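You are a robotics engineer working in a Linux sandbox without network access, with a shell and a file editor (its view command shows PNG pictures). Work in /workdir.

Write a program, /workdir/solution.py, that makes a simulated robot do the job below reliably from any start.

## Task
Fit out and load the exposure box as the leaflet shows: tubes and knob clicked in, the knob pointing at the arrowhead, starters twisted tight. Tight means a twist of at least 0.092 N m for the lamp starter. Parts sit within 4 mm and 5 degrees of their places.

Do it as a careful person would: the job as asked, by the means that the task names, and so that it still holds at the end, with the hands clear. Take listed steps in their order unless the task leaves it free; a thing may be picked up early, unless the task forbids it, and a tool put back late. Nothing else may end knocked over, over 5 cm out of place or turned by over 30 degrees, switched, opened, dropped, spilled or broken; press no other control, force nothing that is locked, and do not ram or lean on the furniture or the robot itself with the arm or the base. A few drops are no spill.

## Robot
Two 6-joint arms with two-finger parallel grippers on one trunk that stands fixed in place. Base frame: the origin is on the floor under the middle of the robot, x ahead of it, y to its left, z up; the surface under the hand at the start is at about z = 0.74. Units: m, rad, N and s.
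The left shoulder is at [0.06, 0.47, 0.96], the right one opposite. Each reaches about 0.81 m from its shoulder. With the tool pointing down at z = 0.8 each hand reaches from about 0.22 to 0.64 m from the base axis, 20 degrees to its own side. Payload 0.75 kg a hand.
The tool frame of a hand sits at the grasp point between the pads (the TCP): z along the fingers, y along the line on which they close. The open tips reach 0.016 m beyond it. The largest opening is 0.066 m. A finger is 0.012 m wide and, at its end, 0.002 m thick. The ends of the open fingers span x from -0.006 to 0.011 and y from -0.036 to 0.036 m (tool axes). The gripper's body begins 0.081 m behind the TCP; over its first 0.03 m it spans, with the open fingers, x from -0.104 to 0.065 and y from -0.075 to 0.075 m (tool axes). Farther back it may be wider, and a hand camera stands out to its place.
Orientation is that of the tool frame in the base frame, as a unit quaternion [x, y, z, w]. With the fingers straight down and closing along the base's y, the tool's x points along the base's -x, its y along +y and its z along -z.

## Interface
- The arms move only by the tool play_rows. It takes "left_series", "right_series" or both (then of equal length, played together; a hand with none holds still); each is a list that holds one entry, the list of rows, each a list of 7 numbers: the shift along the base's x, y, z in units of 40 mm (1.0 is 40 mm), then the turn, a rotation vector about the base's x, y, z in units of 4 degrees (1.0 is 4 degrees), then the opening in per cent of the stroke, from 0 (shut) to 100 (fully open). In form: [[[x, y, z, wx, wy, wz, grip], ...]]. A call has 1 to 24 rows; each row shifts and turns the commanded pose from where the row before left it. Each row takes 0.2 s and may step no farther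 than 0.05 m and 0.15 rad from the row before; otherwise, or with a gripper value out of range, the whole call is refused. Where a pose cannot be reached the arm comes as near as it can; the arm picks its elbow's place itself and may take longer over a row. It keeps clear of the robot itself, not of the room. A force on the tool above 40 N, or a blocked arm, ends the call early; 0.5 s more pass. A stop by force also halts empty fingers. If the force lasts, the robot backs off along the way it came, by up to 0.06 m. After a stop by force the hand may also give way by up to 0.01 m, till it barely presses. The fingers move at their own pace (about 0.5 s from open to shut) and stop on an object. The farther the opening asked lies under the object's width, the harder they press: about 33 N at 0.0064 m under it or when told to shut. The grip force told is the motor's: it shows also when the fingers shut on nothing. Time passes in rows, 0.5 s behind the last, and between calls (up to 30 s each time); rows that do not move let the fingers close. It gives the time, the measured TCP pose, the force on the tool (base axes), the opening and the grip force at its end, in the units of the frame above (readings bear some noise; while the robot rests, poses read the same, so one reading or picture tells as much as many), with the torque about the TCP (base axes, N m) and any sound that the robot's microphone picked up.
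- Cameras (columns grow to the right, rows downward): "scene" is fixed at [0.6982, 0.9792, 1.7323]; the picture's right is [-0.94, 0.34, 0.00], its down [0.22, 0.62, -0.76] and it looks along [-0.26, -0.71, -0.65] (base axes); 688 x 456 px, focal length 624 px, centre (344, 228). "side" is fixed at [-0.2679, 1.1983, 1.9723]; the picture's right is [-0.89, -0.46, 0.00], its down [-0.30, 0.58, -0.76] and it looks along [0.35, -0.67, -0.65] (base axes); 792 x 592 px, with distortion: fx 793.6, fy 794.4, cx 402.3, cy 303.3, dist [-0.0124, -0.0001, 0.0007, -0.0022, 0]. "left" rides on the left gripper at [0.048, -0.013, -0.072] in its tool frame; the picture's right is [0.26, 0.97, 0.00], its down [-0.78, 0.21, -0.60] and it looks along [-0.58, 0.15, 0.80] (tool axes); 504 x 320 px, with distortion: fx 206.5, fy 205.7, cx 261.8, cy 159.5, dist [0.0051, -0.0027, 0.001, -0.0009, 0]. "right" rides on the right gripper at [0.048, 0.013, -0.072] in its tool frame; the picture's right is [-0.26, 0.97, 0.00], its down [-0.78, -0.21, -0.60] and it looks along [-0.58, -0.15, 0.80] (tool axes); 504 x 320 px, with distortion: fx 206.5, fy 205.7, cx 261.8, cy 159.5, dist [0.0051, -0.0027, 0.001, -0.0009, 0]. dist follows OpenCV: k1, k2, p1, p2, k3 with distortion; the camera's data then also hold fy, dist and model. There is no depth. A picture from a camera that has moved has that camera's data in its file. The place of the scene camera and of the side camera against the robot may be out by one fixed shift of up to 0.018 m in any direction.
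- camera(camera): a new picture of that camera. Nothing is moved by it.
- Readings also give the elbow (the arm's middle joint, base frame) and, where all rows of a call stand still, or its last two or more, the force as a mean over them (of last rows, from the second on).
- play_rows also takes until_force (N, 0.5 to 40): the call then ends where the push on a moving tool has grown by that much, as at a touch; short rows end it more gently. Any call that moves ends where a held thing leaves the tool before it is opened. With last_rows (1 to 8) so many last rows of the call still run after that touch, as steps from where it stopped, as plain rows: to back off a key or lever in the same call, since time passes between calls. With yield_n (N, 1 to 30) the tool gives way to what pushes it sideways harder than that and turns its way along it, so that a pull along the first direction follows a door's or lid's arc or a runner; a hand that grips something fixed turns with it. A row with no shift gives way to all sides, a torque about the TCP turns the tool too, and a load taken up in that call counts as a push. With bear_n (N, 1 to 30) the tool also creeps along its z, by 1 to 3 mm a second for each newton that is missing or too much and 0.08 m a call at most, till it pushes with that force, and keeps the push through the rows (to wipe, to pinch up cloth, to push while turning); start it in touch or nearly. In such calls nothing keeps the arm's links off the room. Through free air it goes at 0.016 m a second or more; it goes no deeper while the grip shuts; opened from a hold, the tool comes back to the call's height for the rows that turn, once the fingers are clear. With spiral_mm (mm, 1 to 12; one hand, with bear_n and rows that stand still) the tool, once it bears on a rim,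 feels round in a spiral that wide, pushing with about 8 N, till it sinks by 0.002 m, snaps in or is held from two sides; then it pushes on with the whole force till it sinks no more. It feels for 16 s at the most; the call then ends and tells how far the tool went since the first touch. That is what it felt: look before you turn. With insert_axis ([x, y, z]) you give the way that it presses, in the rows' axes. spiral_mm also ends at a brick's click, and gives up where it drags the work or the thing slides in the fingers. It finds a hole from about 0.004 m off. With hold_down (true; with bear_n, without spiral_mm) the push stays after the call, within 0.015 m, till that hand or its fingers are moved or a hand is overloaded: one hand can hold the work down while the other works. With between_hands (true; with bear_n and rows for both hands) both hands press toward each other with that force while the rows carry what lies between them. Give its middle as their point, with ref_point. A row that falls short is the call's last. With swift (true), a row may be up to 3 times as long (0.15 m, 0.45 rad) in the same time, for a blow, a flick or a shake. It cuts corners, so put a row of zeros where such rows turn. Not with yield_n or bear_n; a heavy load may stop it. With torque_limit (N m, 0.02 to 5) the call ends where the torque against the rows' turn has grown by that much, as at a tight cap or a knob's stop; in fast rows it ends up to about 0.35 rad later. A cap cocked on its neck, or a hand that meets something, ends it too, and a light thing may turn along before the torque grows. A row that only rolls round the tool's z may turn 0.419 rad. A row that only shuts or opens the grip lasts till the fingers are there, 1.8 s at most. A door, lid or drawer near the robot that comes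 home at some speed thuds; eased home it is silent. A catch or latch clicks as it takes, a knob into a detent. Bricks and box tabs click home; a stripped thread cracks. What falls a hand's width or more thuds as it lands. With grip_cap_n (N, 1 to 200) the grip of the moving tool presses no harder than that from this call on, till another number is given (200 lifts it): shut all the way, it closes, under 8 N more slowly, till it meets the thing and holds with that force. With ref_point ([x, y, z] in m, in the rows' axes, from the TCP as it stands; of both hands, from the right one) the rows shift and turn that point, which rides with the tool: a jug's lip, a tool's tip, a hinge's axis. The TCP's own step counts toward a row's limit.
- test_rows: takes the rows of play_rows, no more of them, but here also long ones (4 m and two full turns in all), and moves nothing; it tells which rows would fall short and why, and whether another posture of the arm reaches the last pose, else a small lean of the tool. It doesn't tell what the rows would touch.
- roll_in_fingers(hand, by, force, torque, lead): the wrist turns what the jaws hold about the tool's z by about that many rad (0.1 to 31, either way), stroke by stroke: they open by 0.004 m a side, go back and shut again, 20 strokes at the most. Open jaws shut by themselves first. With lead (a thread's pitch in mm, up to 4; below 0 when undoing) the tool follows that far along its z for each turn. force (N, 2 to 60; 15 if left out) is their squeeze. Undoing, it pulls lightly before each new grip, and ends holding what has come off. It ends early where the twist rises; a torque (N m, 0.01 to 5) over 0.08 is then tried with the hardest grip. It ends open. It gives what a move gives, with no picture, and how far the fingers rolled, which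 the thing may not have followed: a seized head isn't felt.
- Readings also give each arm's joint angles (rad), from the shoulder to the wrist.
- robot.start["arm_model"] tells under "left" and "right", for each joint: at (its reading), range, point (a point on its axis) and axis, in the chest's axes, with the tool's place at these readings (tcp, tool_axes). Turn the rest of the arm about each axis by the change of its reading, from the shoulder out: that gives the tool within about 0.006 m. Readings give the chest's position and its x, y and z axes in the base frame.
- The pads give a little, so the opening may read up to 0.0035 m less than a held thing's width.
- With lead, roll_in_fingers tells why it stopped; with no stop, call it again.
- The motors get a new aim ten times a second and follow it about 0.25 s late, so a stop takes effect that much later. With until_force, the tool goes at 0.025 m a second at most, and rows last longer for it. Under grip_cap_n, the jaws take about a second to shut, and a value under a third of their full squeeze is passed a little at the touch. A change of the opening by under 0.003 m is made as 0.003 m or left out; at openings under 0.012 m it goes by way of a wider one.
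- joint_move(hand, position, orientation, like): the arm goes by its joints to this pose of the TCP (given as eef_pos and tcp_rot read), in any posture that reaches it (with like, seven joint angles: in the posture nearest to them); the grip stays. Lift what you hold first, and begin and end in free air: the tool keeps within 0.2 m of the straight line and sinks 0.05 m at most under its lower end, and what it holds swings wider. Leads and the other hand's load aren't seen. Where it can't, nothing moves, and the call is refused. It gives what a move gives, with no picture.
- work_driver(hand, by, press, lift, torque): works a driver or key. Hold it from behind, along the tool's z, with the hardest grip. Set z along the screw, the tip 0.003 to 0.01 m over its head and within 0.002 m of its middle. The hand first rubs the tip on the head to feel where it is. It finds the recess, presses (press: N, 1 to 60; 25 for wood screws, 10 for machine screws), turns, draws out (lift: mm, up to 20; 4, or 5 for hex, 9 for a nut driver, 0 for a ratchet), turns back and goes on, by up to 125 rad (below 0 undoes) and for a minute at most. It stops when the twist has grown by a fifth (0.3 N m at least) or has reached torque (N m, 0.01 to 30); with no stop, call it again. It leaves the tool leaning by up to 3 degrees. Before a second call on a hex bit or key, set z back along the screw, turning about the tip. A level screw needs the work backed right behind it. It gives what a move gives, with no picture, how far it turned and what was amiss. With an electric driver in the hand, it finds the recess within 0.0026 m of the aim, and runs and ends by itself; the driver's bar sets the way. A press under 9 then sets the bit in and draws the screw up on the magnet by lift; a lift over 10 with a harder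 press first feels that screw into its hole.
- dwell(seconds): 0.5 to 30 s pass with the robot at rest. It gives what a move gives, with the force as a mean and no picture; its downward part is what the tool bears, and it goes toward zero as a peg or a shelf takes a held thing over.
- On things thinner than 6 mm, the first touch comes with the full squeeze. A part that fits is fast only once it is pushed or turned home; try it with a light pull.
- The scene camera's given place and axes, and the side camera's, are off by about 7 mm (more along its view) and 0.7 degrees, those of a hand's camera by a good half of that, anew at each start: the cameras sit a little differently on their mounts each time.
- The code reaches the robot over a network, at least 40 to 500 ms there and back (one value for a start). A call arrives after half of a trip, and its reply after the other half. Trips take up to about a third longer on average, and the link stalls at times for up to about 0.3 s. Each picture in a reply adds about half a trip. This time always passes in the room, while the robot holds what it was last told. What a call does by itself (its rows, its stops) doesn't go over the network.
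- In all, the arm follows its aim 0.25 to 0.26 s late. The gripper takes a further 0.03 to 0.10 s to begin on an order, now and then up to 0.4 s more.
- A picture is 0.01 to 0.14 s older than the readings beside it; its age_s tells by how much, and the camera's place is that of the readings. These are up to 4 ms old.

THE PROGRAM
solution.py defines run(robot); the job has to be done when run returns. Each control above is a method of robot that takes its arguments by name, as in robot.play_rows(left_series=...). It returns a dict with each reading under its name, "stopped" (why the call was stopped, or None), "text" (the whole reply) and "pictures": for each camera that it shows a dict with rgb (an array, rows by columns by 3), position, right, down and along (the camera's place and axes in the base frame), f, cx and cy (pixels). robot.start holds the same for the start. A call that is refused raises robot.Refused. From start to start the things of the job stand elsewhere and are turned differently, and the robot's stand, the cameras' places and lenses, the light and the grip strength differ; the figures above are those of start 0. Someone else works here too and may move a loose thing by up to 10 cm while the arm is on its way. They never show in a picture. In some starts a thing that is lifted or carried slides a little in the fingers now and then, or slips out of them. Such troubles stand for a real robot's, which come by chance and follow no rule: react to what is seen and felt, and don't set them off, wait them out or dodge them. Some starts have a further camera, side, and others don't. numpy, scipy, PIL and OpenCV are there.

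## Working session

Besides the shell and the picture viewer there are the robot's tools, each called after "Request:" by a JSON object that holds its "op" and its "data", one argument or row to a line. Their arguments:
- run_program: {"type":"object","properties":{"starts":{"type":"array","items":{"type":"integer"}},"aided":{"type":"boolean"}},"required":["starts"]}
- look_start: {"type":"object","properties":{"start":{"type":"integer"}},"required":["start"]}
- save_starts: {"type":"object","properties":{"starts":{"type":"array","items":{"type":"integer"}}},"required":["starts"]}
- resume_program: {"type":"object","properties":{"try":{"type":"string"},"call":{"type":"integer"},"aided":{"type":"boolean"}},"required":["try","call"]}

Start 0 reads:
time_s: 0.0
left_eef_pos: [0.3535, 0.0214, 0.9865]
left_tcp_rot: [0.001, 1.0, 0.007, -0.004]
left_contact_force: [-0.2, -0.6, 0.7]
left_wrist_torque: [0.01, -0.04, -0.01]
left_finger_gap: 0.066
left_finger_force: 0.0
left_joint angles: [0.991, 0.716, 0.0, 0.724, 0.0, 1.717, 0.99]
left_elbow: [0.1922, 0.2681, 1.1472]
right_eef_pos: [0.3968, -0.4077, 1.0312]
right_tcp_rot: [0.0, 1.0, -0.001, -0.005]
right_contact_force: [0.1, 0.9, -0.2]
right_wrist_torque: [-0.01, -0.01, -0.01]
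right_finger_gap: 0.066
right_finger_force: 0.1
right_joint angles: [0.183, -0.045, 0.0, 1.721, 0.0, 1.475, 0.182]
right_elbow: [0.105, -0.4621, 1.2619]
chest position: [0.0001, 0.0001, 0.9599]
chest axes: [[1.0, -0.0002, 0.0], [0.0002, 1.0, 0.0], [0.0, 0.0, 1.0]]
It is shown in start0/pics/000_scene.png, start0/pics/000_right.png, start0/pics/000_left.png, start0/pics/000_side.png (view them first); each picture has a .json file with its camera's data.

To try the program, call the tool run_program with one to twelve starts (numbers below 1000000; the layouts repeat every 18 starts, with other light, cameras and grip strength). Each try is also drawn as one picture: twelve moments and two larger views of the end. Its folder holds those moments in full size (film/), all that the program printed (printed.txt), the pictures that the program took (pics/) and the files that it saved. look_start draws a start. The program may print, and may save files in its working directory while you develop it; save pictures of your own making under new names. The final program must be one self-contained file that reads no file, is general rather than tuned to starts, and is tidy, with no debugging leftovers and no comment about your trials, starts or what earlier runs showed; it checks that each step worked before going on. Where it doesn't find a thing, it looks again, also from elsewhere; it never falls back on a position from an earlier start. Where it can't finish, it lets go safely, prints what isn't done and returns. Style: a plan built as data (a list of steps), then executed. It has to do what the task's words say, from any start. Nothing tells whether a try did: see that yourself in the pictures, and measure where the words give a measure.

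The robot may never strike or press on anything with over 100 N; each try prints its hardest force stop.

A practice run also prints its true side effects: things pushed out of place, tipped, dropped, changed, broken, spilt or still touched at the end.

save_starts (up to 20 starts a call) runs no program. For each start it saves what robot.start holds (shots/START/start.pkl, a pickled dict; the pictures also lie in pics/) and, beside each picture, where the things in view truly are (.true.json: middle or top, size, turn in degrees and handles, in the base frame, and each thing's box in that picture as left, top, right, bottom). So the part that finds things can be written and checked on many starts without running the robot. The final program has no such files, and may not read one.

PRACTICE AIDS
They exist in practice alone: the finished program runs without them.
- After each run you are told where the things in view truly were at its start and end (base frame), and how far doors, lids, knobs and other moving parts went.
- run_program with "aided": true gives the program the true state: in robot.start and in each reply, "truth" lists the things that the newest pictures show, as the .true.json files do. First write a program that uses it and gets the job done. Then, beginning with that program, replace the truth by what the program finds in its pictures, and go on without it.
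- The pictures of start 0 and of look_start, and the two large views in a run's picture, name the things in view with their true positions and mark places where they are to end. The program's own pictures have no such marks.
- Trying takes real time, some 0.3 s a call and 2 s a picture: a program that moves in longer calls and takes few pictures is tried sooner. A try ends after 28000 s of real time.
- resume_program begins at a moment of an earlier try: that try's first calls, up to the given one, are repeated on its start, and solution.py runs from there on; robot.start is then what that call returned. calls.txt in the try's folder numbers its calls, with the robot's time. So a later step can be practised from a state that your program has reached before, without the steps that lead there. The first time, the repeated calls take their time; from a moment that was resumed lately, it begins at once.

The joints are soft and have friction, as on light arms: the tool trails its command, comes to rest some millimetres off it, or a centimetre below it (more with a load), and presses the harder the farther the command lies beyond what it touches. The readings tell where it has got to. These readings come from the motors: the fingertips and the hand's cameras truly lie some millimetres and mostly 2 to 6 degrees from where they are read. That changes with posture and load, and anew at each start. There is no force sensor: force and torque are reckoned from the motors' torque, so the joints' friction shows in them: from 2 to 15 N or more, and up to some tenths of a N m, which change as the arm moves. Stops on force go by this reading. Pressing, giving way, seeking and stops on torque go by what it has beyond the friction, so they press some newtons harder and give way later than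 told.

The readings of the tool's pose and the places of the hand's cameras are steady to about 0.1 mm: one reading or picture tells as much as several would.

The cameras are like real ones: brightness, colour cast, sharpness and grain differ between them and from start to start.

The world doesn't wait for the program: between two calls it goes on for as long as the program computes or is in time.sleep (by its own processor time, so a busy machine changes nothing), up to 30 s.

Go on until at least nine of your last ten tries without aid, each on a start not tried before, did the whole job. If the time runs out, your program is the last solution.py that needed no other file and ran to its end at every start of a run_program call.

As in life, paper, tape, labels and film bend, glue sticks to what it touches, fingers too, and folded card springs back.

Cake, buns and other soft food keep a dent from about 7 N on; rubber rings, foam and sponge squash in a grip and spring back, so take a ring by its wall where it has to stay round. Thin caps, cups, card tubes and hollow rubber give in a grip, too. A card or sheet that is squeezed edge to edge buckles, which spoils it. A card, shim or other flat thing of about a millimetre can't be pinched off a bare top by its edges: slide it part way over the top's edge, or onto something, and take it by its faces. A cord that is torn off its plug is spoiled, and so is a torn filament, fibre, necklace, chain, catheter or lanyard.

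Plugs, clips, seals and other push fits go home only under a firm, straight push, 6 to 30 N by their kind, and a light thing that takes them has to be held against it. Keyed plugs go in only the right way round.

```bash
cd /workdir; ls -laR . | head -60; cat start0/pics/*.json; nproc; python3 -c "import cv2, scipy, numpy, sys; print(cv2.__version__, scipy.__version__, numpy.__version__, sys.version)"; pip list 2>/dev/null
```

```text
.:
total 16
drwxr-xr-x  4 agent agent 4096 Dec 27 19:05 .
drwxr-xr-x 22 root  root  4096 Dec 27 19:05 ..
drwxr-xr-x  2 agent agent 4096 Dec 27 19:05 pics
drwxr-xr-x  3 agent agent 4096 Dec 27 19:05 start0

./pics:
total 8
drwxr-xr-x 2 agent agent 4096 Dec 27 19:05 .
drwxr-xr-x 4 agent agent 4096 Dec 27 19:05 ..

./start0:
total 12
drwxr-xr-x 3 agent agent 4096 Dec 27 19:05 .
drwxr-xr-x 4 agent agent 4096 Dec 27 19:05 ..
drwxr-xr-x 2 agent agent 4096 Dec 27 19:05 pics

./start0/pics:
total 1488
drwxr-xr-x 2 agent agent   4096 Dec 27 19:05 .
drwxr-xr-x 3 agent agent   4096 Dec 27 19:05 ..
-rw-r--r-- 1 agent agent    276 Jan  1  1970 000_left.json
-rw-r--r-- 1 agent agent 234592 Jan  1  1970 000_left.png
-rw-r--r-- 1 agent agent    279 Jan  1  1970 000_right.json
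-rw-r--r-- 1 agent agent 244805 Jan  1  1970 000_right.png
-rw-r--r-- 1 agent agent    198 Jan  1  1970 000_scene.json
-rw-r--r-- 1 agent agent 452300 Jan  1  1970 000_scene.png
-rw-r--r-- 1 agent agent    280 Jan  1  1970 000_side.json
-rw-r--r-- 1 agent agent 560251 Jan  1  1970 000_side.png
{"position": [0.3045, 0.0071, 1.0597], "right": [-0.2555, 0.9667, 0.0167], "down": [0.7807, 0.1961, 0.5933], "along": [0.5703, 0.1647, -0.8049], "f": 206.5, "cx": 261.8, "cy": 159.5, "fy": 205.7, "dist": [0.0051, -0.0027, 0.001, -0.0009, 0], "model": "radial", "age_s": 0.039}{"position": [0.3491, -0.3945, 1.1042], "right": [0.2544, 0.9671, -0.0018], "down": [0.7815, -0.2045, 0.5894], "along": [0.5697, -0.1513, -0.8079], "f": 206.5, "cx": 261.8, "cy": 159.5, "fy": 205.7, "dist": [0.0051, -0.0027, 0.001, -0.0009, 0], "model": "radial", "age_s": 0.025}{"position": [0.6982, 0.9792, 1.7323], "right": [-0.9414, 0.3374, 0.0], "down": [0.2205, 0.6153, -0.7569], "along": [-0.2553, -0.7125, -0.6536], "f": 624.1, "cx": 344.0, "cy": 228.0, "age_s": 0.045}{"position": [-0.2679, 1.1983, 1.9723], "right": [-0.8877, -0.4604, 0.0], "down": [-0.2998, 0.5781, -0.7589], "along": [0.3493, -0.6737, -0.6513], "f": 793.6, "cx": 402.3, "cy": 303.3, "fy": 794.4, "dist": [-0.0124, -0.0001, 0.0007, -0.0022, 0], "model": "radial", "age_s": 0.041}2
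4.12.0 1.16.1 2.3.5 3.13.15 (main, Aug  5 2026, 12:25:43) [GCC 15.3.0]
```

View /workdir/start0/pics/000_scene.png

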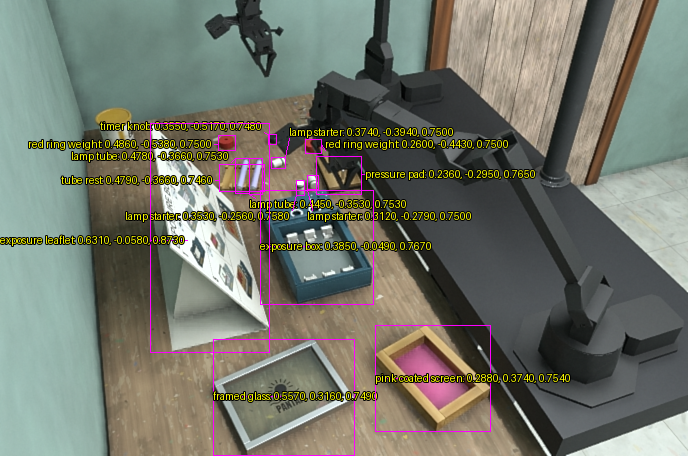

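View /workdir/start0/pics/000_right.png

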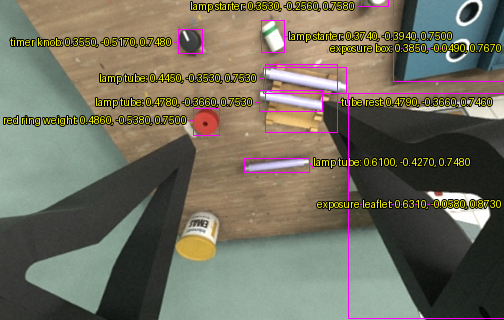

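View /workdir/start0/pics/000_left.png

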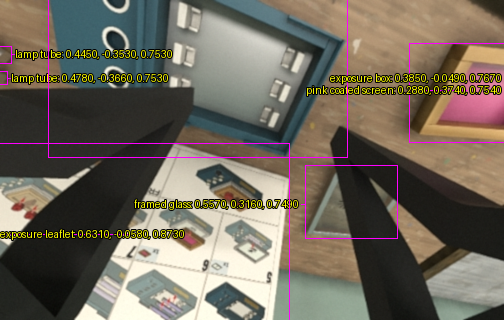

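View /workdir/start0/pics/000_side.png

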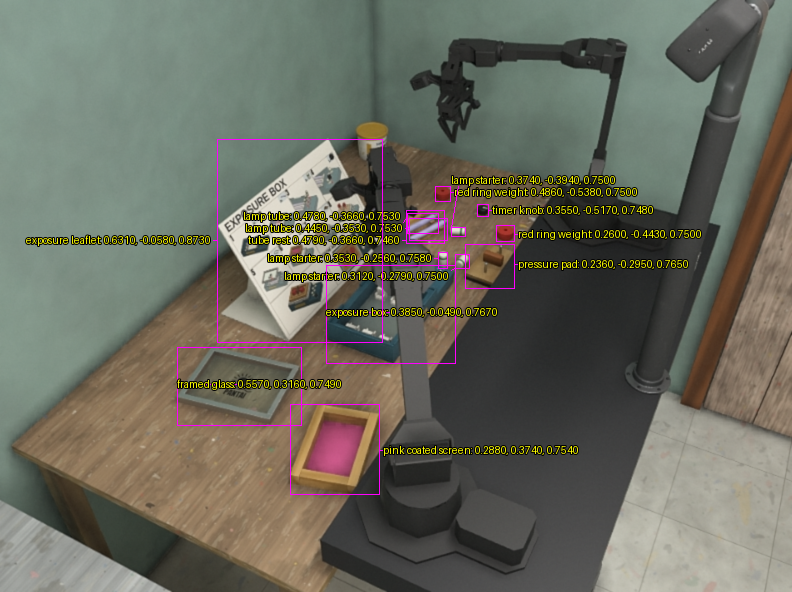

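Request:
{"op": "save_starts", "data": {
  "starts": [0,1,2,3,4,5,6,7,8,9,10,11,12,13,14,15,16,17]
}}

```text
shots/0: start.pkl, pics/000_scene.true.json, pics/000_right.true.json, pics/000_left.true.json, pics/000_side.true.json
shots/1: start.pkl, pics/000_scene.true.json, pics/000_right.true.json, pics/000_left.true.json, pics/000_side.true.json
shots/2: start.pkl, pics/000_scene.true.json, pics/000_right.true.json, pics/000_left.true.json, pics/000_side.true.json
shots/3: start.pkl, pics/000_scene.true.json, pics/000_right.true.json, pics/000_left.true.json, pics/000_side.true.json
shots/4: start.pkl, pics/000_scene.true.json, pics/000_right.true.json, pics/000_left.true.json, pics/000_side.true.json
shots/5: start.pkl, pics/000_scene.true.json, pics/000_right.true.json, pics/000_left.true.json, pics/000_side.true.json
shots/6: start.pkl, pics/000_scene.true.json, pics/000_right.true.json, pics/000_left.true.json, pics/000_side.true.json
shots/7: start.pkl, pics/000_scene.true.json, pics/000_right.true.json, pics/000_left.true.json, pics/000_side.true.json
shots/8: start.pkl, pics/000_scene.true.json, pics/000_right.true.json, pics/000_left.true.json, pics/000_side.true.json
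shots/9: start.pkl, pics/000_scene.true.json, pics/000_right.true.json, pics/000_left.true.json, pics/000_side.true.json
shots/10: start.pkl, pics/000_scene.true.json, pics/000_right.true.json, pics/000_left.true.json, pics/000_side.true.json
shots/11: start.pkl, pics/000_scene.true.json, pics/000_right.true.json, pics/000_left.true.json, pics/000_side.true.json
shots/12: start.pkl, pics/000_scene.true.json, pics/000_right.true.json, pics/000_left.true.json, pics/000_side.true.json
shots/13: start.pkl, pics/000_scene.true.json, pics/000_right.true.json, pics/000_left.true.json, pics/000_side.true.json
shots/14: start.pkl, pics/000_scene.true.json, pics/000_right.true.json, pics/000_left.true.json, pics/000_side.true.json
shots/15: start.pkl, pics/000_scene.true.json, pics/000_right.true.json, pics/000_left.true.json, pics/000_side.true.json
shots/16: start.pkl, pics/000_scene.true.json, pics/000_right.true.json, pics/000_left.true.json, pics/000_side.true.json
shots/17: start.pkl, pics/000_scene.true.json, pics/000_right.true.json, pics/000_left.true.json, pics/000_side.true.json
```

Request:
{"op": "look_start", "data": {
  "start": 1
}}

```text
time_s: 0.0
left_eef_pos: [0.3375, 0.1068, 0.984]
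left_tcp_rot: [0.001, 1.0, 0.005, -0.002]
left_contact_force: [-0.1, 0.3, -0.6]
left_wrist_torque: [-0.01, 0.03, -0.01]
left_finger_gap: 0.066
left_finger_force: 0.0
left_joint angles: [0.92, 0.36, 0.0, 1.33, -0.002, 1.463, 0.916]
left_elbow: [0.1579, 0.3421, 1.22]
right_eef_pos: [0.354, -0.293, 0.9947]
right_tcp_rot: [-0.001, 1.0, -0.003, -0.003]
right_contact_force: [0.1, 0.5, 0.5]
right_wrist_torque: [0.0, 0.02, -0.01]
right_finger_gap: 0.066
right_finger_force: 0.1
right_joint angles: [0.543, -0.023, 0.0, 1.819, -0.002, 1.354, 0.541]
right_elbow: [0.1049, -0.443, 1.2609]
chest position: [-0.0003, -0.0, 0.9601]
chest axes: [[1.0, -0.0002, 0.0], [0.0002, 1.0, 0.0], [0.0, 0.0, 1.0]]
pictures: runs/002_start1/pics/000_scene.png, runs/002_start1/pics/000_right.png, runs/002_start1/pics/000_left.png, runs/002_start1/pics/000_side.png
```

```bash
cd /workdir; ls shots/0 shots/0/pics runs/*; cat shots/0/pics/000_scene.true.json; echo; python3 -c "
import pickle
s=pickle.load(open('shots/0/start.pkl','rb'))
for k,v in s.items():
    if k=='pictures':
        for c,p in v.items(): print(c,{a:(b if a!='rgb' else b.shape) for a,b in p.items()})
    else: print(k,v)
"
```

```text
runs/002_start1:
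pics

shots/0:
pics
start.pkl

shots/0/pics:
000_left.json
000_left.png
000_left.true.json
000_right.json
000_right.png
000_right.true.json
000_scene.json
000_scene.png
000_scene.true.json
000_side.json
000_side.png
000_side.true.json
{"time_s": 0.0, "things": [{"name": "framed glass", "centre": [0.557, 0.316, 0.749], "size": [0.208, 0.156, 0.018], "yaw": -170.0, "tilt": 0, "foot_top_z": [0.74, 0.758], "box": [213, 339, 354, 455]}, {"name": "pink coated screen", "centre": [0.288, 0.374, 0.754], "size": [0.179, 0.127, 0.028], "yaw": 105.0, "tilt": 0, "foot_top_z": [0.74, 0.768], "box": [375, 325, 490, 431]}, {"name": "pressure pad", "centre": [0.236, -0.295, 0.765], "size": [0.138, 0.086, 0.05], "yaw": -94.0, "tilt": 0, "foot_top_z": [0.74, 0.79], "box": [316, 156, 361, 194]}, {"name": "red ring weight", "centre": [0.486, -0.538, 0.75], "size": [0.044, 0.044, 0.02], "yaw": -110.0, "tilt": 0, "foot_top_z": [0.74, 0.76], "box": [218, 135, 235, 150]}, {"name": "red ring weight", "centre": [0.26, -0.443, 0.75], "size": [0.044, 0.044, 0.02], "yaw": -105.0, "tilt": 0, "foot_top_z": [0.74, 0.76], "box": [305, 139, 321, 153]}, {"name": "lamp tube", "centre": [0.445, -0.353, 0.753], "size": [0.136, 0.016, 0.016], "yaw": -111.0, "tilt": 8, "foot_top_z": [0.744, 0.762], "box": [249, 158, 262, 194]}, {"name": "lamp starter", "centre": [0.312, -0.279, 0.75], "size": [0.021, 0.021, 0.036], "yaw": 87.0, "tilt": 90, "foot_top_z": [0.74, 0.761], "box": [307, 175, 318, 189]}, {"name": "lamp tube", "centre": [0.478, -0.366, 0.753], "size": [0.136, 0.016, 0.016], "yaw": -111.0, "tilt": 7, "foot_top_z": [0.744, 0.762], "box": [235, 158, 249, 193]}, {"name": "lamp starter", "centre": [0.353, -0.256, 0.758], "size": [0.021, 0.021, 0.036], "yaw": -60.0, "tilt": 0, "foot_top_z": [0.74, 0.776], "box":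 [296, 180, 304, 195]}, {"name": "lamp tube", "centre": [0.61, -0.427, 0.748], "size": [0.136, 0.016, 0.016], "yaw": 88.0, "tilt": 0, "foot_top_z": [0.74, 0.756]}, {"name": "lamp starter", "centre": [0.374, -0.394, 0.75], "size": [0.021, 0.021, 0.036], "yaw": -162.0, "tilt": 90, "foot_top_z": [0.74, 0.761], "box": [271, 157, 285, 168]}, {"name": "timer knob", "centre": [0.355, -0.517, 0.748], "size": [0.03, 0.03, 0.017], "yaw": 97.0, "tilt": 0, "foot_top_z": [0.74, 0.757], "box": [268, 134, 276, 144]}, {"name": "exposure box", "centre": [0.385, -0.049, 0.767], "size": [0.318, 0.168, 0.054], "yaw": -90.0, "tilt": 0, "foot_top_z": [0.74, 0.794], "box": [260, 190, 373, 304]}, {"name": "tube rest", "centre": [0.479, -0.366, 0.746], "size": [0.1, 0.103, 0.012], "yaw": -111.0, "tilt": 0, "foot_top_z": [0.74, 0.752], "box": [219, 164, 264, 191]}, {"name": "exposure leaflet", "centre": [0.631, -0.058, 0.873], "size": [0.42, 0.193, 0.265], "yaw": -92.0, "tilt": 0, "foot_top_z": [0.74, 1.005], "box": [150, 123, 269, 352]}]}
stopped None
text time_s: 0.0
left_eef_pos: [0.3535, 0.0214, 0.9865]
left_tcp_rot: [0.001, 1.0, 0.007, -0.004]
left_contact_force: [-0.2, -0.6, 0.7]
left_wrist_torque: [0.01, -0.04, -0.01]
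left_finger_gap: 0.066
left_finger_force: 0.0
left_joint angles: [0.991, 0.716, 0.0, 0.724, 0.0, 1.717, 0.99]
left_elbow: [0.1922, 0.2681, 1.1472]
right_eef_pos: [0.3968, -0.4077, 1.0312]
right_tcp_rot: [0.0, 1.0, -0.001, -0.005]
right_contact_force: [0.1, 0.9, -0.2]
right_wrist_torque: [-0.01, -0.01, -0.01]
right_finger_gap: 0.066
right_finger_force: 0.1
right_joint angles: [0.183, -0.045, 0.0, 1.721, 0.0, 1.475, 0.182]
right_elbow: [0.105, -0.4621, 1.2619]
chest position: [0.0001, 0.0001, 0.9599]
chest axes: [[1.0, -0.0002, 0.0], [0.0002, 1.0, 0.0], [0.0, 0.0, 1.0]]
time_s 0.0
left_eef_pos [0.3535, 0.0214, 0.9865]
left_tcp_rot [0.001, 1.0, 0.007, -0.004]
left_contact_force [-0.2, -0.6, 0.7]
left_wrist_torque [0.01, -0.04, -0.01]
left_finger_gap 0.066
left_finger_force 0.0
left_joint angles [0.991, 0.716, 0.0, 0.724, 0.0, 1.717, 0.99]
left_elbow [0.1922, 0.2681, 1.1472]
right_eef_pos [0.3968, -0.4077, 1.0312]
right_tcp_rot [0.0, 1.0, -0.001, -0.005]
right_contact_force [0.1, 0.9, -0.2]
right_wrist_torque [-0.01, -0.01, -0.01]
right_finger_gap 0.066
right_finger_force 0.1
right_joint angles [0.183, -0.045, 0.0, 1.721, 0.0, 1.475, 0.182]
right_elbow [0.105, -0.4621, 1.2619]
chest position [0.0001, 0.0001, 0.9599]
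chest axes [[1.0, -0.0002, 0.0], [0.0002, 1.0, 0.0], [0.0, 0.0, 1.0]]
scene {'position': array([0.6982, 0.9792, 1.7323]), 'right': array([-0.9414,  0.3374,  0.    ]), 'down': array([ 0.2205,  0.6153, -0.7569]), 'along': array([-0.2553, -0.7125, -0.6536]), 'f': 624.1, 'cx': 344.0, 'cy': 228.0, 'age_s': 0.045, 'rgb': (456, 688, 3)}
right {'position': array([ 0.3491, -0.3945,  1.1042]), 'right': array([ 0.2544,  0.9671, -0.0018]), 'down': array([ 0.7815, -0.2045,  0.5894]), 'along': array([ 0.5697, -0.1513, -0.8079]), 'f': 206.5, 'cx': 261.8, 'cy': 159.5, 'fy': 205.7, 'dist': array([ 0.0051, -0.0027,  0.001 , -0.0009,  0.    ]), 'model': 'radial', 'age_s': 0.025, 'rgb': (320, 504, 3)}
left {'position': array([0.3045, 0.0071, 1.0597]), 'right': array([-0.2555,  0.9667,  0.0167]), 'down': array([0.7807, 0.1961, 0.5933]), 'along': array([ 0.5703,  0.1647, -0.8049]), 'f': 206.5, 'cx': 261.8, 'cy': 159.5, 'fy': 205.7, 'dist': array([ 0.0051, -0.0027,  0.001 , -0.0009,  0.    ]), 'model': 'radial', 'age_s': 0.039, 'rgb': (320, 504, 3)}
side {'position': array([-0.2679,  1.1983,  1.9723]), 'right': array([-0.8877, -0.4604,  0.    ]), 'down': array([-0.2998,  0.5781, -0.7589]), 'along': array([ 0.3493, -0.6737, -0.6513]), 'f': 793.6, 'cx': 402.3, 'cy': 303.3, 'fy': 794.4, 'dist': array([-0.0124, -0.0001,  0.0007, -0.0022,  0.    ]), 'model': 'radial', 'age_s': 0.041, 'rgb': (592, 792, 3)}
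arm_model {'left': {'at': [0.99152, 0.71611, 0.0, 0.72396, -0.00035, 1.71723, 0.98925], 'range': [[-3.05433, 3.05433], [-1.81514, 1.22173], [0.0, 0.0], [0.03491, 3.10669], [-3.05433, 3.05433], [-1.8326, 2.19911], [-3.05433, 3.05433]], 'point': [[0.06, 0.47, -0.0481], [0.06, 0.47, 0.0], [0.06, 0.47, 0.0], [0.1924, 0.2676, 0.1872], [0.3009, 0.1016, 0.2133], [0.3552, 0.0187, 0.2263], [0.3543, 0.0201, 0.1216]], 'axis': [[0.0, 0.0, -1.0], [0.8369, 0.5474, 0.0], [0.0, 0.0, 0.0], [0.8369, 0.5474, 0.0], [-0.5427, 0.8298, -0.1303], [0.8369, 0.5474, 0.0004], [0.0083, -0.0134, 0.9999]], 'slides': [False, False, False, False, False, False, False], 'tcp': [0.3536, 0.0213, 0.0266], 'tool_axes': [[-1.0, 0.0014, 0.0075], [0.0015, 0.9999, 0.0134], [-0.0075, 0.0134, -0.9999]]}, 'right': {'at': [0.18291, -0.04468, 0.0, 1.72037, 0.00052, 1.47533, 0.18169], 'range': [[-3.05433, 3.05433], [-1.81514, 1.22173], [0.0, 0.0], [0.03491, 3.10669], [-3.05433, 3.05433], [-1.8326, 2.19911], [-3.05433, 3.05433]], 'point': [[0.06, -0.47, -0.048], [0.06, -0.47, 0.0], [0.06, -0.47, 0.0], [0.1053, -0.4616, 0.3024], [0.3009, -0.4254, 0.2814], [0.3987, -0.4073, 0.271], [0.3977, -0.4075, 0.1662]], 'axis': [[0.0, 0.0, 1.0], [-0.182, 0.9833, 0.0], [0.0, 0.0, 0.0], [-0.182, 0.9833, 0.0], [0.9779, 0.181, -0.1046], [-0.1819, 0.9833, 0.0005], [-0.0094, -0.0012, -1.0]], 'slides': [False, False, False, False, False, False, False], 'tcp': [0.3969, -0.4076, 0.0712], 'tool_axes': [[-1.0, -0.0004, 0.0086], [-0.0004, 1.0, -0.0012], [-0.0086, -0.0012, -1.0]]}}
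```

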